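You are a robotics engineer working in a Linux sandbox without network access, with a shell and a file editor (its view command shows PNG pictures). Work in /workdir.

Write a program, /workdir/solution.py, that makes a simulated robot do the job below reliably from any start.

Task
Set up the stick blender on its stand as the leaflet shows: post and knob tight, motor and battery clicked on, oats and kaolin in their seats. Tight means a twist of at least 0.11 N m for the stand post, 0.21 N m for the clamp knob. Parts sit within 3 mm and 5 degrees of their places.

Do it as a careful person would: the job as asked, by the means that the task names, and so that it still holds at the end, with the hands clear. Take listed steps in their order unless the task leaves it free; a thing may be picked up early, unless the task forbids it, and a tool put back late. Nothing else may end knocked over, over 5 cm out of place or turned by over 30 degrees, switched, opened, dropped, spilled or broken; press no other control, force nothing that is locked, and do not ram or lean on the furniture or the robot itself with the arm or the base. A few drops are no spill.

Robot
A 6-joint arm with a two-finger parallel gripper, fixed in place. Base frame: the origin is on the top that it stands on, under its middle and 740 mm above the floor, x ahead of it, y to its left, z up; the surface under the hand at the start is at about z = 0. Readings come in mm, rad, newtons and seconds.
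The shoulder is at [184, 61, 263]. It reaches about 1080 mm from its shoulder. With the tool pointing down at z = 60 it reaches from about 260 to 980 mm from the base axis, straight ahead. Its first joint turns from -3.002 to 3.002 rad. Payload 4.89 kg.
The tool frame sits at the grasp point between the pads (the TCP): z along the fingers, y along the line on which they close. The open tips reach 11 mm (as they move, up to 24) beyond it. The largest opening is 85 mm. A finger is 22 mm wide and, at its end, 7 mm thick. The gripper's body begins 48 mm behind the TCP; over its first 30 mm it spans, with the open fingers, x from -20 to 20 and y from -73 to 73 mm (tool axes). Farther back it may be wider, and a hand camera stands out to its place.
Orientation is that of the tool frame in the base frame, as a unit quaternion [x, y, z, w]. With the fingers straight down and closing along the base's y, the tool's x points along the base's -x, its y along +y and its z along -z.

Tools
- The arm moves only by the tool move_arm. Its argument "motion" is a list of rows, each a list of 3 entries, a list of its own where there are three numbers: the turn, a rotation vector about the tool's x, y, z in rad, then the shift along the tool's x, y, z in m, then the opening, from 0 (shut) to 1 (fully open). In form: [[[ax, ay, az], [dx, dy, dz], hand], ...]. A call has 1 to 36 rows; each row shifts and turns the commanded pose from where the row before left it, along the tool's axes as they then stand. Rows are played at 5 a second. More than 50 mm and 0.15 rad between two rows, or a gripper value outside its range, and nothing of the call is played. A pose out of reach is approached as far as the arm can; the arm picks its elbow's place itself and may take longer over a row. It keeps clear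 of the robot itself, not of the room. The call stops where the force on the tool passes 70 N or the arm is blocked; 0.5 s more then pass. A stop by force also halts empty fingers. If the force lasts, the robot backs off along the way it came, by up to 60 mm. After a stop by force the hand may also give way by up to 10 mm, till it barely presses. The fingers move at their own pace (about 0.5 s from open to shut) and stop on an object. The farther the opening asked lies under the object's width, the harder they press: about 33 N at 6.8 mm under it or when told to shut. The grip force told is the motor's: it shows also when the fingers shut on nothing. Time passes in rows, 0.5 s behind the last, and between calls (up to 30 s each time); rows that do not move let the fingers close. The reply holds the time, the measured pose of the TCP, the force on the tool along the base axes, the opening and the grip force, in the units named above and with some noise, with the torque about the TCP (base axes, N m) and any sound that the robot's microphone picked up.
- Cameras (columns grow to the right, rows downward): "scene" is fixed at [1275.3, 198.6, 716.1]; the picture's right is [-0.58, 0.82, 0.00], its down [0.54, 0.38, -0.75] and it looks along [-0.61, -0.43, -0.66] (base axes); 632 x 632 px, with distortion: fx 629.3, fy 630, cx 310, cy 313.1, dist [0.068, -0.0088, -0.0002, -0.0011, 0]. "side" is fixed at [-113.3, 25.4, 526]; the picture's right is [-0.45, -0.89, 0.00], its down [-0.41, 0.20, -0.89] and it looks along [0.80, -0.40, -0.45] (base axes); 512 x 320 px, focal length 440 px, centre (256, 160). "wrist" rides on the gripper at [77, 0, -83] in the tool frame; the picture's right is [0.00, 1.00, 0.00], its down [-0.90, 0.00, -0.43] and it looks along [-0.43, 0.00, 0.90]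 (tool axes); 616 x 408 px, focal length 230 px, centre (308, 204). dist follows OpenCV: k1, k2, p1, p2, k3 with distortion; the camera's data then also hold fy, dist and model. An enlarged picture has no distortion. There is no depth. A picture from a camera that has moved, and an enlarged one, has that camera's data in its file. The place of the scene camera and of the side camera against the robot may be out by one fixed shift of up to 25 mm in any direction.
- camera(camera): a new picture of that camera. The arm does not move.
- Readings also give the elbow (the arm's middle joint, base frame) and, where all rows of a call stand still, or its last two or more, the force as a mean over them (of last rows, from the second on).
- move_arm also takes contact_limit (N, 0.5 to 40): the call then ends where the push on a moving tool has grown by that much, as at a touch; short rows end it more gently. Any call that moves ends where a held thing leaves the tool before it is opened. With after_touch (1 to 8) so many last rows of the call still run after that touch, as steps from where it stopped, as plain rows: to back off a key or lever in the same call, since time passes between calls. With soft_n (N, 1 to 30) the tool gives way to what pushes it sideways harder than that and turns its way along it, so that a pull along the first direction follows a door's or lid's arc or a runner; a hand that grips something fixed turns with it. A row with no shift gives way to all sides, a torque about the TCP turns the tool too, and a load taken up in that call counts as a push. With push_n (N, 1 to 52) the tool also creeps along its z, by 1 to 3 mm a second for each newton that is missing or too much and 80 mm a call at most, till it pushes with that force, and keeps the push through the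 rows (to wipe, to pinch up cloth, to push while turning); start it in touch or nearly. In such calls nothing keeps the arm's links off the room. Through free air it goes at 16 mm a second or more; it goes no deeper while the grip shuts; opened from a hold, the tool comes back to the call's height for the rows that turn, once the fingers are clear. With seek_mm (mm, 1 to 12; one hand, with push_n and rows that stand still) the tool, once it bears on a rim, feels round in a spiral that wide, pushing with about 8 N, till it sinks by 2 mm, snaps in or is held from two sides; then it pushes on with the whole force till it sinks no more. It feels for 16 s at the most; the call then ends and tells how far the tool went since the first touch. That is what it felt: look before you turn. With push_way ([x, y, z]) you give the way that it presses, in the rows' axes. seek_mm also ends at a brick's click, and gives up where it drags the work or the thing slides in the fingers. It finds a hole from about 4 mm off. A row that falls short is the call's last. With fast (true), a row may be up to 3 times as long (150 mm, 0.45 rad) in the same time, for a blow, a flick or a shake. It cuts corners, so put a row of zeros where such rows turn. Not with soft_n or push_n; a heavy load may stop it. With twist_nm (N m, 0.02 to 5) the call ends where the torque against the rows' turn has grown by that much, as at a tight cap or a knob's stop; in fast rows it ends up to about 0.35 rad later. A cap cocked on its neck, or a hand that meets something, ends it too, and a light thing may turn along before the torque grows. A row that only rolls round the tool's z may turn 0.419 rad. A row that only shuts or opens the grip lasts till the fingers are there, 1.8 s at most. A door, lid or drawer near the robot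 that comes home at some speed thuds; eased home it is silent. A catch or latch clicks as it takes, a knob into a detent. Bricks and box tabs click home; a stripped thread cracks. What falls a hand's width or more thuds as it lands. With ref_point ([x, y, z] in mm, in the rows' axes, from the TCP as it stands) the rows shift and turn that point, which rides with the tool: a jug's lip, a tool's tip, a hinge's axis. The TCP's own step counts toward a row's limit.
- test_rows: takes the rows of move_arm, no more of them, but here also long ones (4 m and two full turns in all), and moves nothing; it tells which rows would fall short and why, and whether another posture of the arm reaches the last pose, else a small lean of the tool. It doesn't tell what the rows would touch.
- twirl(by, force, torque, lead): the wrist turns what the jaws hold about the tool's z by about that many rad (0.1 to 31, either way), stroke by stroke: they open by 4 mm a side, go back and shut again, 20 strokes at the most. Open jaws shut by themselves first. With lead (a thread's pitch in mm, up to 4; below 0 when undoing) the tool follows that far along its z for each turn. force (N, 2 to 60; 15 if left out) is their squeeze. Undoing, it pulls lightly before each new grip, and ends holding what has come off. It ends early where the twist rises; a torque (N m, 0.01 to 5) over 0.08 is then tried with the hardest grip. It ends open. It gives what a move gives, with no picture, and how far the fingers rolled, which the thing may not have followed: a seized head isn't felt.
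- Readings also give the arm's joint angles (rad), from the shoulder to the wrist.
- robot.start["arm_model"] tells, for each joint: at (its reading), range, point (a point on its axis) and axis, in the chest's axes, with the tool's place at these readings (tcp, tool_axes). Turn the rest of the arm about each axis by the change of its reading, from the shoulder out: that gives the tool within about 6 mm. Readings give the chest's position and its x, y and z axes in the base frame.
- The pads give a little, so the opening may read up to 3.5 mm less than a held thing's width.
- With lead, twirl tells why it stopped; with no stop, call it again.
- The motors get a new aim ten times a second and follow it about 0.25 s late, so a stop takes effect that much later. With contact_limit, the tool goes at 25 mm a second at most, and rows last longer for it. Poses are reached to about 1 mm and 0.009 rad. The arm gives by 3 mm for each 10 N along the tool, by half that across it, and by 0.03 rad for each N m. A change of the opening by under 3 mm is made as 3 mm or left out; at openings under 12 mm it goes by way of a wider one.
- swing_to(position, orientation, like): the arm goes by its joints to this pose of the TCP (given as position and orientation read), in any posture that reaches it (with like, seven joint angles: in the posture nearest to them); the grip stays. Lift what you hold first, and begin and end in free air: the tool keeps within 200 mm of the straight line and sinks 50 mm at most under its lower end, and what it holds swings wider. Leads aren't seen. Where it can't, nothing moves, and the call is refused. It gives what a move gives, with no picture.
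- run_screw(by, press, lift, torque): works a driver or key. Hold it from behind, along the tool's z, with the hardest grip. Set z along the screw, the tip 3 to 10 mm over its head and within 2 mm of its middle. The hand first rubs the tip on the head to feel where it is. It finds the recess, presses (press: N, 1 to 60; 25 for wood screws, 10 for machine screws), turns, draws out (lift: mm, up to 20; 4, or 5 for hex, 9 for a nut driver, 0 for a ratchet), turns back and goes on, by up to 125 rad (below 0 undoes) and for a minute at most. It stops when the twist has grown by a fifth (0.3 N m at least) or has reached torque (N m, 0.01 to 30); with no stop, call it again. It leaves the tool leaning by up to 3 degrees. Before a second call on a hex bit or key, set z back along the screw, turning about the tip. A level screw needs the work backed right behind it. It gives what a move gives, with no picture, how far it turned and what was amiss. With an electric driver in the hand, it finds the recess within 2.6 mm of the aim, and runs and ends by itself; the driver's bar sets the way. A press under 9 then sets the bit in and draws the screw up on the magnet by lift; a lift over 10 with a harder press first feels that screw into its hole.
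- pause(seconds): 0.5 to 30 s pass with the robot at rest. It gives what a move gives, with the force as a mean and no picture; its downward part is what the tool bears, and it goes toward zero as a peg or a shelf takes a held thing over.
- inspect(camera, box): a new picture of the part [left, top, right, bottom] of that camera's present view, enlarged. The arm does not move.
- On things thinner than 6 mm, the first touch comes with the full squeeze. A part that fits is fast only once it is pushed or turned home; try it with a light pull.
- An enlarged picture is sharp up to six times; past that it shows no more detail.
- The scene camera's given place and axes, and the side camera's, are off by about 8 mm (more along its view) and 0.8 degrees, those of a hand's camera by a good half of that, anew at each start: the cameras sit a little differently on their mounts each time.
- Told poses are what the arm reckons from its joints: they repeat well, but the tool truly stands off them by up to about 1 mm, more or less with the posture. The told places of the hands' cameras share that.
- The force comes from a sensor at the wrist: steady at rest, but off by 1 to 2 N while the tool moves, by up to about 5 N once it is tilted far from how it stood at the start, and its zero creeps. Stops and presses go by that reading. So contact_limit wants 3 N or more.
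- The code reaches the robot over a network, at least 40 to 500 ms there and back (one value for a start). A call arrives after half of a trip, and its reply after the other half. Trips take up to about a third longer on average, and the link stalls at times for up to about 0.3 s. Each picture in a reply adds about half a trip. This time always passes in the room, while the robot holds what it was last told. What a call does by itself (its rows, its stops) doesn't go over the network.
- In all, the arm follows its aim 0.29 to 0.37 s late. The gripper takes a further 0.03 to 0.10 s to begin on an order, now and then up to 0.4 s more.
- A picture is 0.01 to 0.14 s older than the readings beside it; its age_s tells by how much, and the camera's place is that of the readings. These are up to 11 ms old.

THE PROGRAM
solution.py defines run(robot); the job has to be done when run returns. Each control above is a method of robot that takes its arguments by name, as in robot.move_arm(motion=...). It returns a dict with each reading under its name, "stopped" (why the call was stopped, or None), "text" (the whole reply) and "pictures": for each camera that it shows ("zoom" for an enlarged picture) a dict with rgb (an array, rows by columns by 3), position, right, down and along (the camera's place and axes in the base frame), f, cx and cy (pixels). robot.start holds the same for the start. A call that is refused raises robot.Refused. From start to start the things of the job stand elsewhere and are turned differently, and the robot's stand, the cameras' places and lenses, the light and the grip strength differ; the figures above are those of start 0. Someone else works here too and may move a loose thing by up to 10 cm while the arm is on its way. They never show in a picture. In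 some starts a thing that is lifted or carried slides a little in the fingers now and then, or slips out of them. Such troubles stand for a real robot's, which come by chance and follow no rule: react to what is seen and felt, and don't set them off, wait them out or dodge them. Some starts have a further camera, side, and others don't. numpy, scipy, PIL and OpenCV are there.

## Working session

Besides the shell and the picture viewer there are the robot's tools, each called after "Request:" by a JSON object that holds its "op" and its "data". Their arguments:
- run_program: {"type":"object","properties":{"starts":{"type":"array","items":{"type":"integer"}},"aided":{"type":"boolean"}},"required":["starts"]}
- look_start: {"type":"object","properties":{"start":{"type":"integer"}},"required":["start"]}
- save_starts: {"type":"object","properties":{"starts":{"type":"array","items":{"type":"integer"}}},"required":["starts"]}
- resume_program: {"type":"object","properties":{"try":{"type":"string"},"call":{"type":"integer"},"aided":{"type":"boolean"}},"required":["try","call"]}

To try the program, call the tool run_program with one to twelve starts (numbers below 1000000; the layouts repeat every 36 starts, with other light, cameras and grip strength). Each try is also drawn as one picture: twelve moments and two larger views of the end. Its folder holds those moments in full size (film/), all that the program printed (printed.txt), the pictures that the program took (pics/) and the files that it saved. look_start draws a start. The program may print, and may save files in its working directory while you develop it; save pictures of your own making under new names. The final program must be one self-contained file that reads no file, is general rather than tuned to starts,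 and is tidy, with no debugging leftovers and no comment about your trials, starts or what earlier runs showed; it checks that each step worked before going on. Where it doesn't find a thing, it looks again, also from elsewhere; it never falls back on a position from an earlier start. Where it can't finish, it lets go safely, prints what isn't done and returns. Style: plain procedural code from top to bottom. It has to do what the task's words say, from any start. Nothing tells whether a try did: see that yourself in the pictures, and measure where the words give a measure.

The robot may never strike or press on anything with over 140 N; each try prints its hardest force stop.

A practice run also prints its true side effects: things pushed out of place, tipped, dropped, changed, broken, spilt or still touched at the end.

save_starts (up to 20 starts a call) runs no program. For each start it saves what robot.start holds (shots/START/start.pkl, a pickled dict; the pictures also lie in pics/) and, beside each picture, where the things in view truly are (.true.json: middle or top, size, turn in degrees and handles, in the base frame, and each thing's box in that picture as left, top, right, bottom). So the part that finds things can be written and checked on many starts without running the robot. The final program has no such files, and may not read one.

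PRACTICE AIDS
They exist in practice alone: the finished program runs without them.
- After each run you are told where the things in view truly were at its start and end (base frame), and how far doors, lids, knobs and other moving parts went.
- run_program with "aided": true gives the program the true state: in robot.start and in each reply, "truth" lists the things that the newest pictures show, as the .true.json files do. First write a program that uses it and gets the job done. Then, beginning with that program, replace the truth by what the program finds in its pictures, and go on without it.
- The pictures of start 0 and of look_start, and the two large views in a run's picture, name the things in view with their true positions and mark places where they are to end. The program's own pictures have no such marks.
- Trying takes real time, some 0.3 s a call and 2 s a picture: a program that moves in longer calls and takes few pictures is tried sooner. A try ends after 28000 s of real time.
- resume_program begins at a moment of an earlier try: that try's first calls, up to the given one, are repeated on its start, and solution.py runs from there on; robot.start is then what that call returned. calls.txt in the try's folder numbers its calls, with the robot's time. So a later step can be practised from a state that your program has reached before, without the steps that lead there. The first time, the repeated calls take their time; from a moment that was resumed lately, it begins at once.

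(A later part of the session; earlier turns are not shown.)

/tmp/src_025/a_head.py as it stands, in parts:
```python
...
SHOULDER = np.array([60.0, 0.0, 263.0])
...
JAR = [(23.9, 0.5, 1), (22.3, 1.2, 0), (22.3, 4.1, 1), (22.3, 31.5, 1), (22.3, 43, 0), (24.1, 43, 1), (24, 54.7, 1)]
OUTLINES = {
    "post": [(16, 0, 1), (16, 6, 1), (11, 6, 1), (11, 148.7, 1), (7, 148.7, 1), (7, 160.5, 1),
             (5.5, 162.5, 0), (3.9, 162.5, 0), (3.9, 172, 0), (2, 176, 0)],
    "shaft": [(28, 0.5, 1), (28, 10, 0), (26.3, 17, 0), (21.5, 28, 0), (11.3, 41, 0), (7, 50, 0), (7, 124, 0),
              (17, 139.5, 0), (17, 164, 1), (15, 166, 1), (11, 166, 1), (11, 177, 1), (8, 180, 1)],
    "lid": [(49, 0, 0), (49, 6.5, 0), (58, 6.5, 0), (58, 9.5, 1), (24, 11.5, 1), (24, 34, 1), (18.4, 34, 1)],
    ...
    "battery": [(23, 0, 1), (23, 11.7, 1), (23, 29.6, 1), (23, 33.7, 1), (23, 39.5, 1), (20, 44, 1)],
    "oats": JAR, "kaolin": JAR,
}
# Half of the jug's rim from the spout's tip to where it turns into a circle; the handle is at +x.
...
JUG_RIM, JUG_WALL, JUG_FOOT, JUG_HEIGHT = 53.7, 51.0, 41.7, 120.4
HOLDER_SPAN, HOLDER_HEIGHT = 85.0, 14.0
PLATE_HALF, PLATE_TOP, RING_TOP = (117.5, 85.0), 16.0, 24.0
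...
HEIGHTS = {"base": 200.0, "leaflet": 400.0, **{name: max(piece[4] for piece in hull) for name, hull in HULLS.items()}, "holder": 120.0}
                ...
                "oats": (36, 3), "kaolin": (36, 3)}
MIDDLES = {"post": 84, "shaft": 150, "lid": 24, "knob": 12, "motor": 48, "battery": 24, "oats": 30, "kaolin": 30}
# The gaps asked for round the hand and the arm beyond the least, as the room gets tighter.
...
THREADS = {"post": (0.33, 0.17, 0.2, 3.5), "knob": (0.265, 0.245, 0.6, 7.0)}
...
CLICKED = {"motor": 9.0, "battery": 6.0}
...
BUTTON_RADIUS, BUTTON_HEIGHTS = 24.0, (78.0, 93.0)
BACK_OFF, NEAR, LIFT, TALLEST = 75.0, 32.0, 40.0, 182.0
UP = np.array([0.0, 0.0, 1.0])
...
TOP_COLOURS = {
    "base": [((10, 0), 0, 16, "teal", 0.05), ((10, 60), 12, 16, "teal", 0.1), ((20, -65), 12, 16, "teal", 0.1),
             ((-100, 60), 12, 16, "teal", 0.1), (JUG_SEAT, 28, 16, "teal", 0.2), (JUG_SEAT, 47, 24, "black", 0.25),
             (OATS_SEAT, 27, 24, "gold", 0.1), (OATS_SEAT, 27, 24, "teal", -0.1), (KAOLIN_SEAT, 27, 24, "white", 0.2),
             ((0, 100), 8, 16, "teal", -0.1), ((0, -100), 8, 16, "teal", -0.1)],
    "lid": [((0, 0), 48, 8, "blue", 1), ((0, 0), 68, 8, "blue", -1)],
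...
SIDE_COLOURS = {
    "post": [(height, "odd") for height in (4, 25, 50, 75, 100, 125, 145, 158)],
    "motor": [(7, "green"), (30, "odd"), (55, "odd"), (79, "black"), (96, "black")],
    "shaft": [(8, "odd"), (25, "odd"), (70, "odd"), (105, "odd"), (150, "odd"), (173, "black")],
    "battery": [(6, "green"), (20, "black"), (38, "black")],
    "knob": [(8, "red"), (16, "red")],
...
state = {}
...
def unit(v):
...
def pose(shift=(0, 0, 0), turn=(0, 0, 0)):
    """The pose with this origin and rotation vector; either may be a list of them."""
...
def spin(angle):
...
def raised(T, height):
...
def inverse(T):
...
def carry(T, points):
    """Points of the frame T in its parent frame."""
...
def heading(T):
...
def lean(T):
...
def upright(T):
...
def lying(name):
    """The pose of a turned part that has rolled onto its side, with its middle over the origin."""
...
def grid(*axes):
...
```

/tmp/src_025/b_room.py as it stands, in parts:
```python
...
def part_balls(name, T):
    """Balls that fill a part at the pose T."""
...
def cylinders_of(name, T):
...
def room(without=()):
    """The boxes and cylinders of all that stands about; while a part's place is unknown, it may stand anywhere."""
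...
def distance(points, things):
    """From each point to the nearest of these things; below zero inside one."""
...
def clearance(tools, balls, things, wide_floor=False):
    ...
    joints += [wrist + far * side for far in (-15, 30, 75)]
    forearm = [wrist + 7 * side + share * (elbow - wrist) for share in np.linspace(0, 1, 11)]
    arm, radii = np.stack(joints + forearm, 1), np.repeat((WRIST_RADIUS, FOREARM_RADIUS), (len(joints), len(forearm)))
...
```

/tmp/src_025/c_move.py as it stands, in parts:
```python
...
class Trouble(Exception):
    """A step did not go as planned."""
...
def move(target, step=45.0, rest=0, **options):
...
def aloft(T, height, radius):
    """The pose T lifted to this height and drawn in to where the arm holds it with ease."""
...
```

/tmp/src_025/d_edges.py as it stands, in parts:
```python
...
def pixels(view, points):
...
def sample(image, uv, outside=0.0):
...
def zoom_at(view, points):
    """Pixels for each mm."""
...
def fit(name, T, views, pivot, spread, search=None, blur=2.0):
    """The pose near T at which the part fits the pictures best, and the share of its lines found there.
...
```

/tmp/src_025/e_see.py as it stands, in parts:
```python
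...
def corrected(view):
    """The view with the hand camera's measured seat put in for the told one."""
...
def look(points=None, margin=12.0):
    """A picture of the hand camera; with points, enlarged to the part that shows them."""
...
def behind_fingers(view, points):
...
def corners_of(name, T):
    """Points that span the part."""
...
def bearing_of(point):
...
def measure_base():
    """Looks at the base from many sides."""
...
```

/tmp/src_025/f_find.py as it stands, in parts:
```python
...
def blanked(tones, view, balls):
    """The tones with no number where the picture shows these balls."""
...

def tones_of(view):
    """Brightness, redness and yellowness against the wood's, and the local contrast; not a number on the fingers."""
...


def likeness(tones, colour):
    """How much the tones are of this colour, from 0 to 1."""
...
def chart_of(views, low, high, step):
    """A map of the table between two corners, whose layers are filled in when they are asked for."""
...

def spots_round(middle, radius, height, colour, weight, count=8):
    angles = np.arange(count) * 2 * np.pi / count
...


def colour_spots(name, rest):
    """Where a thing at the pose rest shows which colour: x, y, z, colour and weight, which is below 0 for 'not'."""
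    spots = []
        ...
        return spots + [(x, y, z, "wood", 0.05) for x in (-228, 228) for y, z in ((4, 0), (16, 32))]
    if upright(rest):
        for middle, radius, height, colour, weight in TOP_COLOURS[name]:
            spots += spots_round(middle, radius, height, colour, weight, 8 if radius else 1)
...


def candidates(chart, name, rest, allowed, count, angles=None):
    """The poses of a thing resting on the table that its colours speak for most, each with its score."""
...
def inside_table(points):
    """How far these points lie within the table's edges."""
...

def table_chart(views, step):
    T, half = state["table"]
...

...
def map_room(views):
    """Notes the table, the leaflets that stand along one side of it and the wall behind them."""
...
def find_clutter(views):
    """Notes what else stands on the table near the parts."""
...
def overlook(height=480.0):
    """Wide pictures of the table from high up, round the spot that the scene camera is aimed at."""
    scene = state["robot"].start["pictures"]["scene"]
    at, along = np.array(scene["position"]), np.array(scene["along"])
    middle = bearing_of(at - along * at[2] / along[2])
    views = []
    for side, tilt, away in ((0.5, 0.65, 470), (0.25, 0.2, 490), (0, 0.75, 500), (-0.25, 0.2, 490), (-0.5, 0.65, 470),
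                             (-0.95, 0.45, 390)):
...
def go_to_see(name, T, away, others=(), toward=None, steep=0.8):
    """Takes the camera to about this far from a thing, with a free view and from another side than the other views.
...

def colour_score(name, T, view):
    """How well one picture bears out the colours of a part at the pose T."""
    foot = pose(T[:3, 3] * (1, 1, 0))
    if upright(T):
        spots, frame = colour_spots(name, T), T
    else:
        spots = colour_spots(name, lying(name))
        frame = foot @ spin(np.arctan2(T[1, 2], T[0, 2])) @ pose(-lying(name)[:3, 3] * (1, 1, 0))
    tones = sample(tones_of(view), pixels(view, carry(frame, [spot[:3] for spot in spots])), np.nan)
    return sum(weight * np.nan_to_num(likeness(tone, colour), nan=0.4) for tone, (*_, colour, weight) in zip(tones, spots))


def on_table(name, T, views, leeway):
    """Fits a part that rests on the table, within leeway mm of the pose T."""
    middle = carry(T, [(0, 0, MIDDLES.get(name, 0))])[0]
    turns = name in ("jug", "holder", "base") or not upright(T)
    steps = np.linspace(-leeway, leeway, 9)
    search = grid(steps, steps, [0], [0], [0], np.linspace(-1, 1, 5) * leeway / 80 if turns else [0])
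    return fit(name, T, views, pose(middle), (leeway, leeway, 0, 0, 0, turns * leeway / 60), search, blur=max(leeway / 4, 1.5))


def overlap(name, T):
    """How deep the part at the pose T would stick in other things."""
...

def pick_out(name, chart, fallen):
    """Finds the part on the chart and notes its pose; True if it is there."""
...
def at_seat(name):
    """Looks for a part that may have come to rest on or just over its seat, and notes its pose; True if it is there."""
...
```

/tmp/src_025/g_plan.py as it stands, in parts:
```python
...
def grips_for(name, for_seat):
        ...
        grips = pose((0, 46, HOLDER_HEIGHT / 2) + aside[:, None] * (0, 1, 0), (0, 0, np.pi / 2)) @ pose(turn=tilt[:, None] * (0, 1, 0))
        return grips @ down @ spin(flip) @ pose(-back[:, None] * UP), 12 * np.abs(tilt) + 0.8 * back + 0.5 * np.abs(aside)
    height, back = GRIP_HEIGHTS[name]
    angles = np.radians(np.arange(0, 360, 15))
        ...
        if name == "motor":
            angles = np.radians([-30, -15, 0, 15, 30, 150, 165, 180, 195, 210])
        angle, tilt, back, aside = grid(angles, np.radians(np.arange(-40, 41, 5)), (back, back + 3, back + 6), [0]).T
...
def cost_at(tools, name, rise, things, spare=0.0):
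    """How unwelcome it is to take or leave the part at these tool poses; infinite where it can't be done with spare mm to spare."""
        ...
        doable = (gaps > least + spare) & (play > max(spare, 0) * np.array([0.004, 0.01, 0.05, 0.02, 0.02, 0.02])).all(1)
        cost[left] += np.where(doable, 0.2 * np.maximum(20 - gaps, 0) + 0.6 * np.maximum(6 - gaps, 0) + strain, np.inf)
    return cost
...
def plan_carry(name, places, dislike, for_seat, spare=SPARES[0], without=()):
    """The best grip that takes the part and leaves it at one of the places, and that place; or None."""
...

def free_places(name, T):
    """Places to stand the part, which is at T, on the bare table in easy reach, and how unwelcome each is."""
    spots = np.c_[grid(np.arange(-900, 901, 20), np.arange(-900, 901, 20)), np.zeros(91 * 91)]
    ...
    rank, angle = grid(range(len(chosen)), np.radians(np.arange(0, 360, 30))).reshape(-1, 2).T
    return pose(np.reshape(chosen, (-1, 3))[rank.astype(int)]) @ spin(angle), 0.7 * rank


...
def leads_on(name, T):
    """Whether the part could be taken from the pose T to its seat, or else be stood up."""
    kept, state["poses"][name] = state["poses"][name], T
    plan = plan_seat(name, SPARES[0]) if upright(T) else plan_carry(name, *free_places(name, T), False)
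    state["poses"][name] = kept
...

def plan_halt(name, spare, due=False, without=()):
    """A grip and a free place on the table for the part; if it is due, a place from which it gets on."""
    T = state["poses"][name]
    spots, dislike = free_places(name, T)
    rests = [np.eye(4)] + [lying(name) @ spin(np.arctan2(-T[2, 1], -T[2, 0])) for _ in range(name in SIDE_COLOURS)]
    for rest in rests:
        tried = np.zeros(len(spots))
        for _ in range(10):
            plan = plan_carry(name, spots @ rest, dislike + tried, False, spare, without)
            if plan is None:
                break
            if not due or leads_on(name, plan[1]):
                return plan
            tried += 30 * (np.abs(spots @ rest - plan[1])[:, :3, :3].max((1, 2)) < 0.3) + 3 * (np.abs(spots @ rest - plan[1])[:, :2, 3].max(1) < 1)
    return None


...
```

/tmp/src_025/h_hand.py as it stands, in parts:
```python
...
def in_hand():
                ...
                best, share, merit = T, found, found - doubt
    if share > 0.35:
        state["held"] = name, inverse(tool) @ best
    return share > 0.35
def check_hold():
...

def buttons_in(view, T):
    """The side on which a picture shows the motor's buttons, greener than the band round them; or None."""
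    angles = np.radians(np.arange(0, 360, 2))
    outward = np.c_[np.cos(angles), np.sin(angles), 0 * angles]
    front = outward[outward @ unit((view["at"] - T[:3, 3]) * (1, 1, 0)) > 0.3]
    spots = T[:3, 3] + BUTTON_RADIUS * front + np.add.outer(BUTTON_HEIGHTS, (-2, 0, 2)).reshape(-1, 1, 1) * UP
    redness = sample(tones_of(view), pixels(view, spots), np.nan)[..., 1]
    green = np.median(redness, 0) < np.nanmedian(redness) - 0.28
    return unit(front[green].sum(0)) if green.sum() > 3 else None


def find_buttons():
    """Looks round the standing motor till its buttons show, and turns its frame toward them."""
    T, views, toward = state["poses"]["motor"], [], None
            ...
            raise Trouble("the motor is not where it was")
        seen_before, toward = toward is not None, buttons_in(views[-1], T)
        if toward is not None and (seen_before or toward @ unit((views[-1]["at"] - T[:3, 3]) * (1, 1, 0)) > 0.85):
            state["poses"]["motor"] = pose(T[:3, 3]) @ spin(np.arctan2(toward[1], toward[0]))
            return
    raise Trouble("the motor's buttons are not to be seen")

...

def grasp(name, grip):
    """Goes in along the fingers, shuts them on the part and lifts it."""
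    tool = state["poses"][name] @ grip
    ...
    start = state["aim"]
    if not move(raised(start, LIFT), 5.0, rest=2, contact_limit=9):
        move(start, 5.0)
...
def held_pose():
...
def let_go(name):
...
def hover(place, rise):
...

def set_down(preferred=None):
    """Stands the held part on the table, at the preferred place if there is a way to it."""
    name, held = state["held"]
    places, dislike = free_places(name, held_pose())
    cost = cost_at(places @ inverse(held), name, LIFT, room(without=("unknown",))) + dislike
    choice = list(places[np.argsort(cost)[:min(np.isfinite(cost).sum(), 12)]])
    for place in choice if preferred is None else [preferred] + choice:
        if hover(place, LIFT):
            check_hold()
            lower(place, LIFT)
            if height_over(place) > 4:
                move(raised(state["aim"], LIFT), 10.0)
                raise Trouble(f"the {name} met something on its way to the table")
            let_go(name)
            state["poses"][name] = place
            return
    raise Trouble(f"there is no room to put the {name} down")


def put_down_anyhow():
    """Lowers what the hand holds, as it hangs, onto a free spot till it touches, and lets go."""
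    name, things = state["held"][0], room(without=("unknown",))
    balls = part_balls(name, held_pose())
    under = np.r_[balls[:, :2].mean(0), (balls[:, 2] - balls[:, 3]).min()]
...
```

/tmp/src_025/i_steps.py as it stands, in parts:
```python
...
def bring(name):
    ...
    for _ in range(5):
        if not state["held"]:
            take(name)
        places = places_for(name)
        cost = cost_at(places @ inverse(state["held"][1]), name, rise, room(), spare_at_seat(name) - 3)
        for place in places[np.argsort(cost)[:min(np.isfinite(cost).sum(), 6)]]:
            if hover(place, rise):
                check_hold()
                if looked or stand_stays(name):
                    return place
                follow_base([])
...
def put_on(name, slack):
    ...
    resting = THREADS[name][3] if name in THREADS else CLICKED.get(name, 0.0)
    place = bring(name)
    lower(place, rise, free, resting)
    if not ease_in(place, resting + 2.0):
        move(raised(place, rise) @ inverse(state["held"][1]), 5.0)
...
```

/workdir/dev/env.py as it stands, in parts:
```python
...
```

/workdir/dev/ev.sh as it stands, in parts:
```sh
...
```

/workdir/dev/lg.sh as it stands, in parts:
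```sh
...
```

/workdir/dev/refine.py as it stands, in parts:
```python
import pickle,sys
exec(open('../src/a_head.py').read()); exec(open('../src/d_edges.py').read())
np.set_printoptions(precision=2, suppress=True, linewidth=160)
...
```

```bash
cd /workdir; cat > /tmp/t.py <<'E'
exec(open('/workdir/dev/rv.py').read())
for run in ['025_start%d'%s for s in(59,93,58,120,123,115)]+['023_start%d'%s for s in(82,52,79,48,50,18,19)]:
    V=load_views(run); o=[]; last=None
    k=max(i for i,v in enumerate(V) if v['who']=='find_buttons')
    b=V[-1]['truth']['base'][3]
    for v in V[k:]:
        t=v['truth']['motor']; h=v['held'] and v['held'][0]=='motor'
        e=(t[3]-90-np.degrees(heading(v['held'][1] if h else v['poses']['motor']))+180)%360-180 if h or 'motor' in v['poses'] else 99
        s='%s:%.0f'%('H' if h else 'T' if t[2]<100 else 'B' if v['truth']['battery'][2]>300 and not v['held'] else 'S',e)
        if s!=last and v['who']!='find_buttons': o.append(s); last=s
    print(run,*o)
E
python3 /tmp/t.py; dev/lg.sh 025_start59 1410 1430 260 | grep press
```

```text
025_start59 T:-1 H:-1 H:3 S:3 B:3 S:3 B:3 S:3 B:5
025_start93 T:0 H:0 H:1 S:1 B:1 S:1 B:1 S:1 B:1
025_start58 T:0 H:-0 H:-1 S:-1 B:-1 S:-1 B:-1 S:-1 B:-1
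025_start120 T:0 H:0 H:-0 S:0 B:0 S:0 B:0 S:0 B:0
025_start123 T:0 H:-0 H:0 S:0 B:0 S:0 B:0 S:0 B:0
025_start115 T:0 H:0 S:0 B:0 S:0 B:0 S:0 B:0
023_start82 T:-0 H:-0 H:-1 S:-1 B:0 S:0 B:0 S:0 B:0
023_start52 T:1 H:1 S:2 B:2 S:2 B:2 S:2 B:2
023_start79 T:0 H:0 H:1 S:1 B:1 S:1 B:1 S:1 B:1
023_start48 T:-0 H:-0 H:0 S:0 B:0 S:0 B:0 S:0 B:0
023_start50 T:-0 H:-0 S:-0 B:-0 S:-0 B:-0 S:-0 B:-0
023_start18 T:-1 H:-1 S:-1 B:-2 S:-2 B:-2 S:-2 B:-2
023_start19 T:-1 H:-1 H:-0 S:-1 B:0 S:0 B:0 S:0 B:0
1411.6 press<h [838.6 -274.9 56.2] F [-1.53, -1.61, 5.35] w 47.90 
1419.8 press<h [840.3 -274.8 55.1] F [0.88, -0.98, 5.65] w 47.90 stopped in row 9: it sank and bears again, or is held from two sides; the c the tool went since the first touch: [1.4, 0.2, -1.0] | the forearm leant on something, up to 5 N
```

```bash
cd /workdir; sed -i "s/^for run,t,p in.*/for run,t,p in(('025_start59',1405,(840.3,-274.8,55.1)),('025_start115',1007.9,(648.4,-636.3,26.3))):/" dev/t_arm.py; python3 dev/t_arm.py 2>&1 | grep -v leaf | cut -c1-200; dev/lg.sh 025_start59 1385 1425 130 | cut -c1-130 | head -20
```

```text
025_start59 q [-0.35  1.14  0.88  1.96  2.11 -1.45] z [-0.22 -0.46 -0.86] 
 elbow [ 422.98 -133.06  439.54] wrist [ 754.49 -254.59  268.81] side [ 0.34  0.94 -0.  ] out [ 0.94 -0.34 -0.06] centre [ 894.16 -163.07  263.01]
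   fore battery 67.7 at 5 [ 715.46 -232.82  290.16]
   w1 motor 55.8 at 0 [ 749.33 -268.67  268.81]
   w2 knob 139.4 at 12 [ 781.68 -121.83  269.99]
025_start115 q [-0.97  1.15  0.89  2.12  1.6   0.33] z [ 0.03 -0.08 -1.  ] 
 elbow [ 278.51 -320.63  436.42] wrist [ 475.6  -609.83  259.38] side [ 0.83  0.56 -0.  ] out [ 0.56 -0.82  0.08] centre [ 642.34 -616.56  267.52]
   fore box5 51.9 at 8 [ 441.96 -548.04  294.79]
   w1 box5 69.7 at 0 [ 463.2  -618.27  259.38]
   w2 box2 42.8 at 0 [ 642.34 -616.56  267.52]
1390.2 travel<<genexpr> [840.6 -271.7 105.4] F [0.52, -0.34, -2.43] w 47.90 
1390.2 fit in_hand kaolin share 0.72 at [838.88 -274.35 67.31] moved [0.03 0.05 -0.15] turn [-0. -0. -0.]
1390.2 fit in_hand kaolin share 0.72 at [838.74 -274.49 67.32] moved [-0.11 -0.08 -0.14] turn [-0.2 0.1 -0.]
1390.2 fit on_table base share 0.62 at [750.65 -305.68 0.] moved [-0.64 1.21 0.] turn [0. 0. 0.25]
1394.4 move<lower [840.6 -271.7 105.2] F [0.3, 0.0, -1.9] w 47.90 
1397.4 move<lower [840.8 -271.7 63.5] F [0.5, -0.4, -2.2] w 47.90 
1398.9 move<settle [840.8 -271.7 63.7] F [0.37, -0.29, -2.05] w 47.90 
1400.3 move<settle [840.4 -274.6 64.5] F [0.19, 0.11, -2.24] w 47.90 
1401.8 move<settle [841.1 -274.1 63.8] F [0.04, 0.14, -2.41] w 47.90 
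1403.2 move<settle [841.1 -274.1 63.9] F [0.04, 0.11, -2.49] w 47.90 
1405.4 move<lower [840.3 -274.7 59.1] F [-0.6, -0.7, -1.0] w 47.90 stopped in row 8: the force on the tool changed by as much as w
1405.4 fit in_hand kaolin share 0.73 at [838.58 -277.16 21.38] moved [-0.02 -0.05 0.08] turn [-0. 0. 0.]
1405.4 fit in_hand kaolin share 0.73 at [838.48 -277.3 21.54] moved [-0.12 -0.19 0.24] turn [-0.14 0.07 -0.]
1405.4 HIGH kaolin 5.21
1408.9 press<h [840.5 -274.6 59.1] F [-6.25, -0.27, 6.91] w 47.90 
1408.9 PRESSED (8,) {} [838.97 -277.75 21.21] False
1411.6 press<h [838.6 -274.9 56.2] F [-1.53, -1.61, 5.35] w 47.90 
1411.6 PRESSED (8,) {'soft_n': 2} [837.12 -278.3 18.33] False
1419.8 press<h [840.3 -274.8 55.1] F [0.88, -0.98, 5.65] w 47.90 stopped in row 9: it sank and bears again, or is held from two si
1419.8 PRESSED (8,) {'seek_mm': 3} [838.4 -278.12 17.25] False
```

```bash
cd /workdir; dev/ev.sh 025_start112 "left the tool|TRUTH jug|plan jug pick" 170 | head; cat > /tmp/t.py <<'E'
exec(open('/workdir/dev/rv.py').read())
V=load_views('025_start112'); t0=[float(l.split()[0]) for l in open('/workdir/runs/025_start112/log.txt') if 'search_for jug' in l][0]
W=[v for v in V if v['t']>t0]; print(len(W),W[-1]['truth']['jug'],[v['who'][:4] for v in W[:14]]); ims=[]
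for v in W:
    v=ready(v); p=np.array([[802,-215,44.]]); u=pixels(v,p)[0]; r=110*zoom_at(v,p)
    if 20<u[0]<596 and 20<u[1]<388 and len(ims)<8 and all(np.linalg.norm(v['at']-a)>60 for a,_ in ims):
        M=np.array([[150/r,0,150-u[0]*150/r],[0,150/r,150-u[1]*150/r]]); ims.append((v['at'],cv2.warpAffine(v['rgb'][:,:,::-1],M,(300,300),flags=cv2.INTER_CUBIC)))
ims=[i for _,i in ims]
while len(ims)<8: ims.append(0*ims[0])
cv2.imwrite('/tmp/b.png',np.vstack([np.hstack(ims[:4]),np.hstack(ims[4:])]))
E
python3 /tmp/t.py; sed -n 1,253p src/d_edges.py | grep -n "def \|jug" | cut -c1-170
```

```text
 489.6 plan jug pick [820.37 -289.17 114.42] [0.05 -0.06 -1.] place [564.18 -242.81 130.42] [0.07 0.03 -1.] 0.74
 532.8 travel<<genexpr> [718.1 -293.9 411.2] F [1.4, 1.0, 0.5] T [-0.15, 0.2, -0.03] w 0.00 stopped in row 10: the held thing left the tool; the commanded pose is now hea
113 [ 802. -215.   44. -105.   84.] ['sear', 'sear', 'conf', 'conf', 'conf', 'over', 'over', 'over', 'over', 'over', 'over', 'conf', 'conf', 'conf']
3:def circle(middle, radius, height):
11:def stroke(start, end, step=4.0):
18:def flanks(low, high, eye):
31:def turned_lines(name, eye):
44:def ring_lines(middle, outer, lip, bore, bottom, top, eye):
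57:def base_lines(eye):
68:def holder_lines(eye):
80:def tube_lines(points, tangents, radius, eye):
85:def jug_rim():
92:def jug_lines(eye):
93:    rim = jug_rim()
104:def leaflet_lines(eye):
109:def lines_of(name, eye):
111:    special = {"base": base_lines, "holder": holder_lines, "jug": jug_lines, "leaflet": leaflet_lines}
117:def pixels(view, points):
122:def sample(image, uv, outside=0.0):
129:def in_picture(view, uv, border=4):
134:def normals(view, points, tangents):
139:def zoom_at(view, points):
144:def nearest_edges(view, points, tangents, reach):
163:def edge_scores(view, points, tangents, poses, blur):
174:def visible_lines(name, T, view):
181:def jug_turned(T, views):
182:    """The jug's pose T, turned about its axis to where spout and handle fit best."""
186:        points, tangents = visible_lines("jug", T, view)
193:def fit(name, T, views, pivot, spread, search=None, blur=2.0):
203:    def placed(change):
206:    def misfit(values, matches):
249:    if name == "jug" and search is not None:
250:        return fit(name, jug_turned(T, views), views, pivot, spread, blur=1.0)
```

View /tmp/b.png

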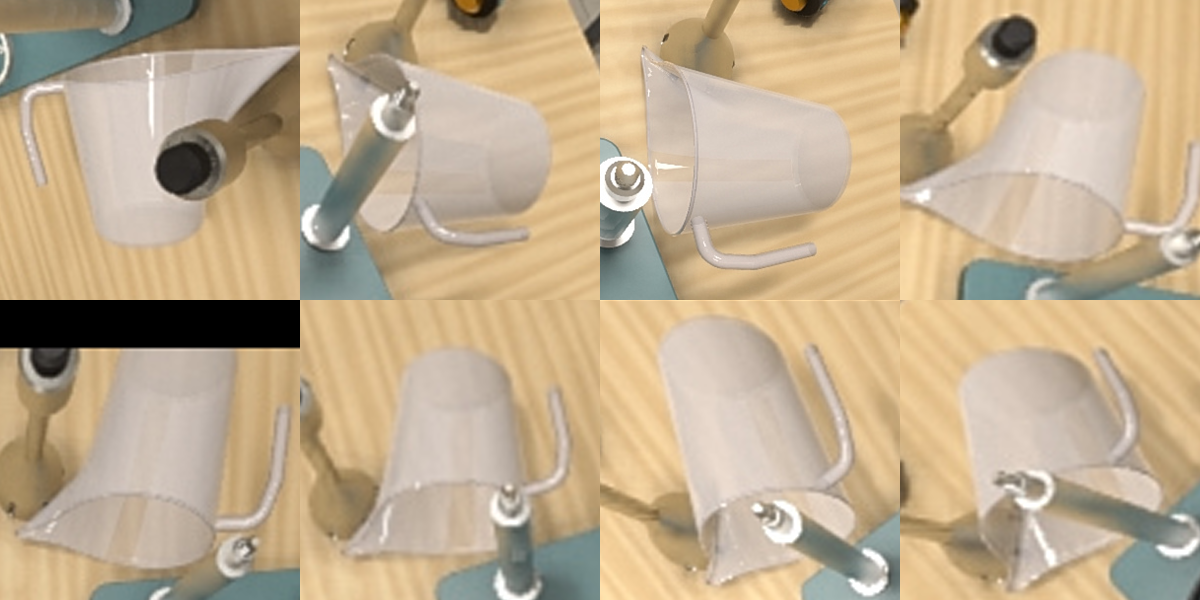

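```bash
cd /workdir; sed -n 78,103p src/d_edges.py; sed -n 144,253p src/d_edges.py
```

```text
def tube_lines(points, tangents, radius, eye):
    across = radius * unit(np.cross(tangents, eye - points))
    return [(points - across, tangents), (points + across, tangents)]


def jug_rim():
    angle = np.radians(np.arange(97.5, -1, -7.5))
    half = np.vstack([SPOUT, JUG_RIM * np.c_[np.cos(angle), np.sin(angle)]])
    rim = np.vstack([half, half[-2:0:-1] * (1, -1)])
    return np.c_[rim, np.full(len(rim), JUG_HEIGHT)]


def jug_lines(eye):
    rim = jug_rim()
    before, after, further = (np.roll(rim, k, 0) for k in (1, -1, -2))
    lines = tube_lines(np.vstack([rim, (9 * (rim + after) - before - further) / 16]),
                       unit(np.vstack([after - before, after - rim])), 1.0, eye)
    for start, end in zip(HANDLE, HANDLE[1:]):
        lines += tube_lines(*stroke(start, end, 3.0), 4.6, eye)
    lines.append(circle((0, 0), JUG_FOOT, 3.0)[:2])
    lines += [line for line in flanks((JUG_FOOT, 0), (JUG_RIM + 0.4, JUG_HEIGHT), eye) if line[0][0, 0] > -15]
    return tuple(np.concatenate(x) for x in zip(*lines))


def nearest_edges(view, points, tangents, reach):
    """For each point the edge that the picture shows across its line, and how clear that is (0 to 1)."""
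    uv, across, scale = pixels(view, points), normals(view, points, tangents), zoom_at(view, points)
    span = max(reach * scale, 1.5)
    step = max(0.5, span / 16)
    offsets = np.arange(-np.ceil(span / step) - 2, np.ceil(span / step) + 3) * step
    line = uv[:, None] + offsets[:, None] * across[:, None]
    along = across[:, None, ::-1] * (1, -1)
    colours = np.mean([sample(view["lab"], line + k * along) for k in (-3, -1.5, 0, 1.5, 3)], 0)
    slope = np.linalg.norm(colours[:, 2:] - colours[:, :-2], axis=2) / (2 * step)
    before, middle, after = slope[:, :-2], slope[:, 1:-1], slope[:, 2:]
    clear = np.where((middle >= before) & (middle > after), middle ** 2 / (middle ** 2 + view["grain"] ** 2), 0)
    pick = (clear * middle ** 0.3 * np.exp(-(offsets[2:-2] / span) ** 2)).argmax(1)[:, None]
    before, middle, after, clear = (np.take_along_axis(x, pick, 1)[:, 0] for x in (before, middle, after, clear))
    found = offsets[2:-2][pick[:, 0]] + step * np.clip(
        0.5 * (before - after) / np.minimum(before - 2 * middle + after, -1e-6), -1, 1)
    return uv + found[:, None] * across, across / scale, clear


def edge_scores(view, points, tangents, poses, blur):
    """How well the picture bears out the lines at each of many poses, with a leeway of blur mm."""
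    placed = carry(poses, points)
    sigma = max(0.5 * blur * zoom_at(view, placed[len(poses) // 2]), 0.7)
    smooth = cv2.GaussianBlur(view["lab"], (0, 0), sigma)
    uv = pixels(view, placed)
    across = normals(view, placed, tangents @ np.swapaxes(poses[:, :3, :3], 1, 2))
    slope = np.linalg.norm(sample(smooth, uv + sigma * across) - sample(smooth, uv - sigma * across), axis=-1)
    return (in_picture(view, uv, sigma + 2) * slope / (slope + 6.0)).sum(1)


def visible_lines(name, T, view):
    points, tangents = lines_of(name, carry(inverse(T), [view["at"]])[0])
    placed = carry(T, points)
    keep = in_picture(view, pixels(view, placed)) & ~hidden(view, placed, name)
    return points[keep], tangents[keep]


def jug_turned(T, views):
    """The jug's pose T, turned about its axis to where spout and handle fit best."""
    turns = np.arange(-0.3, 0.301, 0.01)
    score = -15 * turns ** 2
    for view in views:
        points, tangents = visible_lines("jug", T, view)
        outer = np.hypot(points[:, 0], points[:, 1]) > JUG_RIM + 4
        if outer.sum() > 20:
            score += edge_scores(view, points[outer], tangents[outer], T @ spin(turns), 1.2)
    return T @ spin(turns[score.argmax()])


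def fit(name, T, views, pivot, spread, search=None, blur=2.0):
    """The pose near T at which the part fits the pictures best, and the share of its lines found there.

    The pose may shift and turn in the frame pivot by about spread (x, y, z and the three turns).
    search lists such changes to be tried first.
    """
    spread = np.asarray(spread, float)
    free = spread > 0
    part = inverse(pivot) @ T

    def placed(change):
        return pivot @ pose(change[..., :3], change[..., 3:]) @ part

    def misfit(values, matches):
        trial = np.zeros(6)
        trial[free] = values
        T = placed(trial)
        gaps = [((pixels(view, carry(T, points)) - uv) * across).sum(1) * clear
                for view, points, uv, across, clear in matches]
        return np.concatenate(gaps + [np.repeat(0.08 * values / spread[free], 12)])

    starts = [(np.zeros(6), min(blur, 1.2) if search is not None else blur)]
    if search is not None:
        score = np.zeros(len(search))
        for view in views:
            points, tangents = visible_lines(name, T, view)
            thin = max(1, len(points) // 160)
            if len(points) > 10:
                score += thin * edge_scores(view, points[::thin], tangents[::thin], placed(search), blur)
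        marks = carry(placed(search), [(0, 0, 0), (0, 0, HEIGHTS[name]), (HEIGHTS[name] / 2, 0, 0)])
        for _ in range(3):
            best = score.argmax()
            starts.append((search[best].copy(), blur))
            score[np.linalg.norm(marks - marks[best], axis=2).max(1) < 2.2 * blur] = -1
    results = [(0.0, 0.0, T)]
    for change, leeway in starts:
        for reach in (1.5 * leeway, leeway, 1.2, 0.8):
            matches = []
            for view in views:
                points, tangents = visible_lines(name, placed(change), view)
                if len(points) > 10:
                    now = placed(change)
                    matches.append((view, points) + nearest_edges(view, carry(now, points), tangents @ now[:3, :3].T, reach))
            if not matches:
                break
            change[free] = least_squares(misfit, change[free], loss="cauchy", f_scale=0.3 * reach, args=(matches,),
                                         x_scale=np.array([1, 1, 1, 0.01, 0.01, 0.01])[free], max_nfev=6).x
        else:
            found = []
            for view, points, uv, across, clear in matches:
                gap = ((pixels(view, carry(placed(change), points)) - uv) * across).sum(1)
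                found.append(clear * np.exp(-(gap / (0.45 + 0.5 * np.linalg.norm(across[0]))) ** 2))
            found = np.concatenate(found)
            share = found.sum() / (len(found) + 15)
            results.append((share - 0.004 * np.sum((change[free] / spread[free]) ** 2) ** 0.5, share, placed(change)))
    _, share, T = max(results, key=lambda result: result[0])
    if name == "jug" and search is not None:
        return fit(name, jug_turned(T, views), views, pivot, spread, blur=1.0)
    return T, share
```

```bash
cd /workdir; cat > /tmp/p.py <<'E'
exec(open('/workdir/dev/ed.py').read())
# --- head
sub('src/a_head.py','''    "oats": JAR, "kaolin": JAR,
}''','''    "jug": [(41.7, 0, 1), (53.7, 120.4, 1)], "oats": JAR, "kaolin": JAR,
}''')
sub('src/a_head.py','''MIDDLES = {"post": 84, "shaft"''','''MIDDLES = {"post": 84, "jug": 60, "shaft"''')
sub('src/a_head.py','''    "motor": [(7, "green")''','''    "jug": [(height, "misty") for height in (15, 45, 75, 105)],
    "motor": [(7, "green")''')
sub('src/a_head.py','''HOLDER_SPAN, HOLDER_HEIGHT =''','''# How far from straight down the handle of a lying jug may point, between resting on it and on the spout.
JUG_ROLLS = np.radians((56, 90, 122, -56, -90, -122))
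HOLDER_SPAN, HOLDER_HEIGHT =''')
sub('src/b_room.py','''    forearm = [wrist + 7 * side + share * (elbow - wrist) for share in np.linspace(0, 1, 11)]''','''    forearm = [wrist - 10 * side] + [wrist + 7 * side + share * (elbow - wrist) for share in np.linspace(0, 1, 11)]''')
# --- colours
redef('src/f_find.py','tones_of','''
def plain_tones(view):
    """Brightness, redness and yellowness."""
    logs = np.log(cv2.GaussianBlur(np.float32(view["rgb"]), (0, 0), 0.7) + 6)
    return np.stack([logs.mean(2), logs[..., 0] - logs[..., 1], logs[..., 1] - logs[..., 2]], -1)


def work_spot():
    """The spot on the table that the scene camera is aimed at."""
    scene = state["robot"].start["pictures"]["scene"]
    at, along = np.array(scene["position"]), np.array(scene["along"])
    return at - along * at[2] / along[2]


def find_wood(views):
    """Notes the tones of the table's wood, which is the yellower half of what lies round the work spot."""
    spots = work_spot() + grid(np.arange(-200, 201, 8), np.arange(-200, 201, 8), [0])
    tones = np.vstack([sample(plain_tones(view), pixels(view, spots), np.nan)[~behind_fingers(view, spots)] for view in views])
    wood = np.median(tones[tones[:, 2] >= np.nanmedian(tones[:, 2])], 0)
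    state["wood"] = np.median(tones[(np.abs(tones - wood) < (0.7, 0.05, 0.07)).all(1)], 0)


def tones_of(view):
    """The tones against the wood's, and the local contrast; not a number on the fingers."""
    tones = plain_tones(view) - state["wood"]
    wooden = (np.abs(tones[..., 1:]) < (0.05, 0.07)).all(-1)
    if wooden.mean() > 0.03:
        tones -= np.median(tones[wooden], 0)
    around = cv2.medianBlur(np.uint8(np.clip(128 + 80 * tones[..., 0], 0, 255)), 2 * int(view["f"] / 20) + 1)
    tones = np.dstack([tones, tones[..., 0] - (around - 128.0) / 80]).astype(np.float32)
    return blanked(tones, view, view["fingers"] + (0, 0, 0, 4))
''')
sub('src/f_find.py','''    """Wide pictures of the table from high up, round the spot that the scene camera is aimed at."""
    scene = state["robot"].start["pictures"]["scene"]
    at, along = np.array(scene["position"]), np.array(scene["along"])
    middle = bearing_of(at - along * at[2] / along[2])
    views = []
''','''    """Wide pictures of the table from high up, round the work spot."""
    middle, views = bearing_of(work_spot()), []
''')
sub('src/f_find.py','''def colour_spots(name, rest):
    """Where a thing at the pose rest shows''','''def colour_spots(name, T):
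    """Where a thing at the pose T shows''')
s=open('/workdir/src/f_find.py').read(); a=s.index('    if upright(rest):\n        for middle'); b=s.index('def candidates')
s=s[:a]+'''    if upright(T):
        for middle, radius, height, colour, weight in TOP_COLOURS[name]:
            ring = radius * np.exp(2j * np.pi * np.arange(8 if radius else 1) / 8)
            spots += [(*carry(T, [(middle[0] + k.real, middle[1] + k.imag, height)])[0], colour, weight / len(ring)) for k in ring]
        return spots
    outline, across = np.array(OUTLINES[name], float), unit(np.cross(UP, T[:3, 2]))
    for height, colour in SIDE_COLOURS[name]:
        middle = carry(T, [(0, 0, height)])[0]
        radius, share = np.interp(height, outline[:, 1], outline[:, 0]), 1 / len(SIDE_COLOURS[name])
        spots += [(*middle + radius / 2 * (side * across + UP), colour, share / 3) for side in (-1, 0, 1)]
        spots += [(*middle + side * (radius + 11) * across, colour, -share / 2.2) for side in (-1, 1)]
    for height, (_, colour) in ((-12, SIDE_COLOURS[name][0]), (HEIGHTS[name] + 12, SIDE_COLOURS[name][-1])):
        spots.append((*carry(T, [(0, 0, height)])[0], colour, -0.1))
    return spots


'''+s[b:]
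open('/workdir/src/f_find.py','w').write(s)
redef('src/f_find.py','spots_round','')
redef('src/f_find.py','colour_score','''
def colour_score(name, T, view):
    """How well one picture bears out the colours of a part at the pose T."""
    spots = colour_spots(name, T)
    tones = sample(tones_of(view), pixels(view, np.array([spot[:3] for spot in spots])), np.nan)
    return sum(weight * np.nan_to_num(likeness(tone, colour), nan=0.4) for tone, (*_, colour, weight) in zip(tones, spots))
''')
redef('src/f_find.py','confirm','''
def best_near(name, T, view):
    """Fits the part at the guess T and in the other poses that show much the same colours; the best pose and its share."""
    middle = pose(carry(T, [(0, 0, HEIGHTS[name] / 2)])[0])
    guesses = [T]
    if name == "jug":
        steps = np.arange(-20, 21, 5)
        search = grid(steps, steps, [0], [0], [0], np.radians(np.arange(-30, 30, 7.5)))
        results = [fit(name, middle @ spin(turn) @ inverse(middle) @ T @ spin(roll), [view], middle, (20, 20, 0, 0, 0, 0.5), search, 4.0)
                   for turn, roll in grid(np.radians(np.arange(0, 360, 60)), [0] if upright(T) else JUG_ROLLS)]
        guesses = [max(results, key=lambda result: result[1])[0]]
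    elif not upright(T) and HEIGHTS[name] > 100:
        guesses = [middle @ spin(turn) @ inverse(middle) @ pose(shift * unit(T[:3, 2] * (1, 1, 0))) @ T
                   for turn in (0, np.pi) for shift in range(-60, 61, 20)]
    return max((on_table(name, guess, [view], 12) for guess in guesses), key=lambda result: result[1])


def confirm(name, T):
    """Looks closely at a place where the part seems to be; gives how sure that is, and its pose."""
    long = not upright(T) and HEIGHTS[name] > 100
    go_to_see(name, T, 340)
    view = look(corners_of(name, T), 75 if name == "jug" or long else 35)
    T, share = best_near(name, T, view)
    if long:
        view = look(corners_of(name, T), 20)
        T, share = on_table(name, T, [view], 6)
    colours = colour_score(name, T, view)
    return min(share / (0.3 if name == "jug" else 0.42), colours / 0.3) - max(overlap(name, T) - 8, 0) / 15, T
''')
redef('src/f_find.py','pick_out','''
def guesses_on(chart, name, fallen):
    """The poses on the chart where the part may be, each with its score, the likeliest first."""
    cells = np.dstack([chart["cells"], np.full(chart["cells"].shape[:2], 14.0)])
    allowed = (inside_table(cells) > 0) & in_reach(cells)
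    others = [piece for other, T in state["poses"].items() if other not in (name, "base") for piece in cylinders_of(other, T)]
    allowed[allowed] = distance(cells[allowed], (room(without=(name, "unknown"))[0], others)) > 8
    rests = [np.eye(4)] + [lying(name) for _ in range(name in SIDE_COLOURS and (fallen or name in ("post", "motor")))]
    found = [(score - np.clip(overlap(name, T) - 8, 0, 30) / 100, T) for rest in rests
             for score, T in candidates(chart, name, rest, allowed, 3)]
    return sorted(found, key=lambda guess: -guess[0])


def pick_out(name, chart, fallen):
    """Finds the part on the chart and notes its pose; True if it is there."""
    found, best = guesses_on(chart, name, fallen), (1.0, None)
    for score, T in found[:5]:
        if score > max(0.2, 0.45 * found[0][0]) and best[0] < 1.3:
            best = max(best, confirm(name, T), key=lambda result: result[0])
            if best[1] is None:
                closer = guesses_on(chart_of([look()], T[:2, 3] - 170, T[:2, 3] + 170, 3.0), name, fallen)
                best = max([best] + [confirm(name, T) for score, T in closer[:1] if score > 0.35], key=lambda result: result[0])
    if best[1] is not None:
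        state["poses"][name] = best[1]
    return best[1] is not None
''')
sub('src/f_find.py','''def table_chart(views, step):''','''def in_reach(points):
    off = points[..., :2] - SHOULDER[:2]
    return (np.linalg.norm(off, axis=-1) < 1200) & (np.abs(np.arctan2(off[..., 1], off[..., 0])) < 2.1)


def table_chart(views, step):''')
redef('src/f_find.py','search_for','''
def sweep(name):
    """Wide pictures from over each patch of the table round the work spot."""
    T, half = state["table"]
    spots = carry(T, grid((-half[0] / 2, half[0] / 2), np.arange(130 - half[1], half[1], (2 * half[1] - 261) / 5), [0]))
    views = []
    for spot in sorted(spots[in_reach(spots) & (np.linalg.norm(spots - work_spot(), axis=1) < 750)], key=bearing_of):
        go_to_see(name, pose(spot), 430, steep=1.1)
        views.append(look())
    return views


def search_for(name):
    """Looks for a part that is not where it was: first round that place, then all over the table."""
    last = state["poses"].pop(name, None)
    state["unknown"] = True
    try:
        if last is not None:
            last, views = pose(last[:3, 3] * (1, 1, 0)), []
            if np.linalg.norm(last[:2, 3] - seat_of(name)[:2, 3]) < 45 and at_seat(name):
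                return
            for _ in range(3):
                go_to_see(name, last, 430, views)
                views.append(look())
            if pick_out(name, chart_of(views, last[:2, 3] - 330, last[:2, 3] + 330, 3.0), True):
                return
        if pick_out(name, table_chart(sweep(name), 4.0), True) or pick_out(name, table_chart(overlook(420), 4.0), True):
            return
    finally:
        state["unknown"] = False
    raise Trouble(f"the {name} is not to be found")
''')
redef('src/f_find.py','survey','''
def find_base(height):
    """Maps the room from this height and measures the base and the hand camera; gives the pictures, or None."""
    state["poses"].clear()
    views = overlook(height)
    find_wood(views)
    map_room(views)
    chart = table_chart(views, 4.0)
    for _, T in candidates(chart, "base", np.eye(4), inside_table(chart["cells"]) > 40, 1):
        state["poses"]["base"] = on_table("base", T, views, 16)[0]
    return [corrected(view) for view in views] if state["leaflets"] and state["poses"] and measure_base() else None


def survey():
    """Finds the table, the leaflets, the base and all parts."""
    move(aloft(state["tool"], 430, 560))
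    views = find_base(480) or find_base(420) or find_base(540)
    if not views:
        raise Trouble("the base or its leaflet is not to be found")
    map_room(views)
    chart = table_chart(views, 4.0)
    missing = [name for name in ("lid", "jug", "knob", "oats", "kaolin", "motor", "holder", "battery", "shaft", "post")
               if not pick_out(name, chart, False)]
    for name in missing:
        search_for(name)
    find_clutter(views)
    state["unknown"] = False
''')
# --- planning
sub('src/g_plan.py','0.6 * np.maximum(6 - gaps, 0) + strain','0.6 * np.maximum(6 - gaps, 0) + 2 * np.maximum(-gaps, 0) + strain')
sub('src/g_plan.py','''def free_places(name, T):
    """Places to stand the part, which is at T, on the bare table in easy reach, and how unwelcome each is."""''','''def rests_for(name, T):
    """The ways in which the part, which is at T, may be left on the table: standing, or else still on its side."""
    return [np.eye(4)] + [lying(name) @ spin(np.arctan2(-T[2, 1], -T[2, 0])) for _ in range(name in SIDE_COLOURS and not upright(T))]


def free_places(name, T, rest):
    """Poses for the part, which is at T, to rest on the bare table in easy reach, and how unwelcome each is."""''')
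sub('src/g_plan.py','''    return pose(np.reshape(chosen, (-1, 3))[rank.astype(int)]) @ spin(angle), 0.7 * rank
''','''    places, balls = pose(np.reshape(chosen, (-1, 3))[rank.astype(int)]) @ spin(angle), part_balls(name, rest)
    points = carry(places, balls[:, :3])
    gaps = (np.minimum(distance(points, things), inside_table(points)) - balls[:, 3]).min(1)
    return places[gaps > 12] @ rest, (0.7 * rank + 0.2 * np.maximum(40 - gaps, 0))[gaps > 12]
''')
sub('src/g_plan.py','*free_places(name, T), False)','*free_places(name, T, np.eye(4)), False)')
redef('src/g_plan.py','plan_halt','''
def plan_halt(name, spare, due=False, without=()):
    """A grip and a free place on the table for the part; if it is due, a place from which it gets on."""
    T = state["poses"][name]
    for rest in rests_for(name, T):
        places, dislike = free_places(name, T, rest)
        for _ in range(10 if len(places) else 0):
            plan = plan_carry(name, places, dislike, False, spare, without)
            if plan is None:
                break
            if not due or leads_on(name, plan[1]):
                return plan
            off = np.abs(places - plan[1])
            dislike = dislike + 30 * (off[:, :3, :3].max((1, 2)) < 0.3) + 3 * (off[:, :2, 3].max(1) < 1)
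    return None
''')
sub('src/g_plan.py','''            angles = np.radians([-30, -15, 0, 15, 30, 150, 165, 180, 195, 210])''','''            angles = np.radians([-30, -15, 0, 15, 30, 150, 165, 180, 195, 210])''')
sub('src/g_plan.py','''* np.abs(tilt) + 0.8 * back
    else:''','''* np.abs(tilt) + 0.8 * back + 8 * (name == "motor") * (np.cos(angle) > 0)
    else:''')
# --- hand
redef('src/h_hand.py','buttons_in','''
def buttons_in(view, T):
    """The angle round the motor at T at which a picture shows its buttons, greener than their band; or None."""
    outward = np.exp(1j * np.radians(np.arange(0, 360, 2)))
    eye = carry(inverse(T), [view["at"]])[0]
    front = outward[np.cos(np.angle(outward) - np.arctan2(eye[1], eye[0])) > 0.2 + BUTTON_RADIUS / np.hypot(*eye[:2])]
    spots = BUTTON_RADIUS * np.c_[front.real, front.imag, 0 * front.real] + np.add.outer(BUTTON_HEIGHTS, (-2, 0, 2)).reshape(-1, 1, 1) * UP
    redness = sample(tones_of(view), pixels(view, carry(T, spots)), np.nan)[..., 1]
    if np.isfinite(redness).sum() < 100:
        return None
    green = np.median(redness, 0) < np.nanpercentile(redness, 70) - 0.28
    return np.angle(front[green].sum()) if green.sum() > 3 else None
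''')
sub('src/h_hand.py','''        seen_before, toward = toward is not None, buttons_in(views[-1], T)
        if toward is not None and (seen_before or toward @ unit((views[-1]["at"] - T[:3, 3]) * (1, 1, 0)) > 0.85):
            state["poses"]["motor"] = pose(T[:3, 3]) @ spin(np.arctan2(toward[1], toward[0]))
            return
''','''        seen_before, angle = toward is not None, buttons_in(views[-1], T)
        toward = None if angle is None else (T @ spin(angle))[:3, 0]
        if angle is not None and (seen_before or toward @ unit((views[-1]["at"] - T[:3, 3]) * (1, 1, 0)) > 0.85):
            state["poses"]["motor"] = T @ spin(angle)
            return
''')
sub('src/h_hand.py','''    if share > 0.35:
        state["held"] = name, inverse(tool) @ best''','''    if name == "motor" and upright(best) and held[0, 0] > 0.6:
        angle = buttons_in(view, best)
        best = best @ spin(angle) if angle is not None and abs(angle) < 0.3 else best
    if share > 0.35:
        state["held"] = name, inverse(tool) @ best''')
sub('src/h_hand.py','''def grasp(name, grip):
    """Goes in along the fingers, shuts them on the part and lifts it."""''','''def caught(name, T):
    """Whether the part at the pose T stands on its thread or coupling, as after a fall from just above it."""
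    off = inverse(seat_of(name)) @ T
    return name in (*THREADS, *CLICKED) and np.hypot(*off[:2, 3]) < 3.5 and -4 < off[2, 3] < 11 and lean(off) < 0.1


def grasp(name, grip):
    """Goes in along the fingers, shuts them on the part and lifts it, unless it is caught on its seat."""''')
sub('src/h_hand.py','''    if not move(raised(start, LIFT), 5.0, rest=2, contact_limit=9):''','''    if not caught(name, held_pose()) and not move(raised(start, LIFT), 5.0, rest=2, contact_limit=9):''')
redef('src/h_hand.py','set_down','''
def set_down(preferred=None):
    """Leaves the held part on the table, at the preferred place if there is a way to it."""
    name, held = state["held"]
    choice = [] if preferred is None else [preferred]
    for rest in rests_for(name, held_pose()):
        places, dislike = free_places(name, held_pose(), rest)
        cost = cost_at(places @ inverse(held), name, LIFT, room(without=("unknown",))) + dislike
        choice += list(places[np.argsort(cost)[:min(np.isfinite(cost).sum(), 8)]])
    for place in choice:
        if hover(place, LIFT):
            check_hold()
            lower(place, LIFT)
            if height_over(place) > 4:
                state["clutter"].append((place[:3, 3] * (1, 1, 0), UP, 30.0, height_over(place)))
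                move(raised(state["aim"], LIFT), 10.0)
                raise Trouble(f"the {name} met something on its way to the table")
            let_go(name)
            state["poses"][name] = place
            return
    put_down_anyhow()
    search_for(name)
''')
sub('src/h_hand.py','places, dislike = free_places(name, held_pose())\n    tools','places, dislike = free_places(name, held_pose(), np.eye(4))\n    tools')
sub('src/i_steps.py','''    place = bring(name)
    lower(place, rise, free, resting)
''','''    if not state["held"]:
        take(name)
    if caught(name, held_pose()):
        place = min(places_for(name), key=lambda T: abs(heading(inverse(T) @ held_pose())))
        move(raised(place, height_over(place)) @ inverse(state["held"][1]), 2.0)
    else:
        place = bring(name)
        lower(place, rise, free, resting)
''')
E
python3 /tmp/p.py; dev/build.sh z_dev.py; cat > dev/t_wood.py <<'E'
exec(open('/workdir/dev/rv.py').read())
import sys
class R: pass
for d in sorted(glob.glob('/workdir/runs/'+sys.argv[1]+'_start*')):
    run=os.path.basename(d)
    if not os.path.exists(d+'/views.pkl') or not os.path.exists(d+'/state.pkl'): continue
    V=load_views(run); old=state['wood']; r=R(); r.start={'pictures':{'scene':json.load(open(glob.glob(d+'/pics/000_scene.json')[0]))}}; state['robot']=r
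    vs=[ready(v) for v in V if v['who']=='overlook'][:6]; find_wood(vs); map_room(vs)
    print(run[4:],work_spot()[:2].round(),'in %.0f'%inside_table(work_spot()),state['wood'],(state['wood']-old)[1:],state['table'][1].round(),len(state['leaflets']))
E
python3 dev/t_wood.py '02[35]'
```

```text
start18 [ 372. -347.] in 350 [4.93 0.15 0.26] [-0. -0.] [400. 917.] 3
start19 [ 573. -234.] in 386 [4.8  0.14 0.28] [-0.   -0.01] [400. 860.] 3
start21 [ 431. -319.] in 367 [4.89 0.15 0.28] [-0. -0.] [394. 892.] 3
start48 [ 662. -278.] in 380 [4.92 0.16 0.29] [-0.01 -0.02] [397. 892.] 3
start50 [ 625. -170.] in 322 [4.99 0.13 0.25] [-0.01 -0.01] [400. 564.] 2
start52 [ 597. -257.] in 390 [4.97 0.14 0.23] [-0.   -0.01] [400. 897.] 3
start76 [ 555. -219.] in 321 [4.83 0.14 0.26] [-0.01 -0.01] [400. 857.] 3
start79 [ 837. -264.] in 340 [5.01 0.12 0.31] [-0.  0.] [400. 920.] 3
start82 [ 492. -255.] in 357 [5.05 0.14 0.28] [-0.01 -0.  ] [397. 845.] 3
start87 [ 139. -468.] in 383 [5.06 0.13 0.26] [-0.    0.01] [400. 550.] 2
start112 [ 585. -199.] in 301 [5.25 0.15 0.27] [-0.01 -0.01] [400. 860.] 2
start115 [ 644. -276.] in 378 [5.06 0.14 0.29] [-0.01 -0.01] [400. 914.] 3
start120 [ 712. -246.] in 343 [5.02 0.07 0.2 ] [-0.01 -0.02] [397. 890.] 3
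start123 [  81. -475.] in 363 [4.93 0.14 0.28] [0.   0.01] [398. 533.] 2
start58 [ 634. -210.] in 362 [4.95 0.14 0.26] [-0.01 -0.01] [397. 907.] 3
start59 [ 516. -317.] in 375 [4.92 0.18 0.34] [0.   0.01] [397. 917.] 3
start74 [ 577. -179.] in 281 [5.07 0.16 0.27] [-0.01 -0.  ] [400. 852.] 2
start81 [ 437. -264.] in 383 [5.02 0.14 0.35] [0.02 0.1 ] [400. 844.] 3
start86 [ 689. -136.] in 288 [5.17 0.12 0.24] [-0.01 -0.02] [400. 860.] 2
start93 [ 426. -309.] in 388 [5.05 0.12 0.27] [-0.  0.] [400. 901.] 2
```

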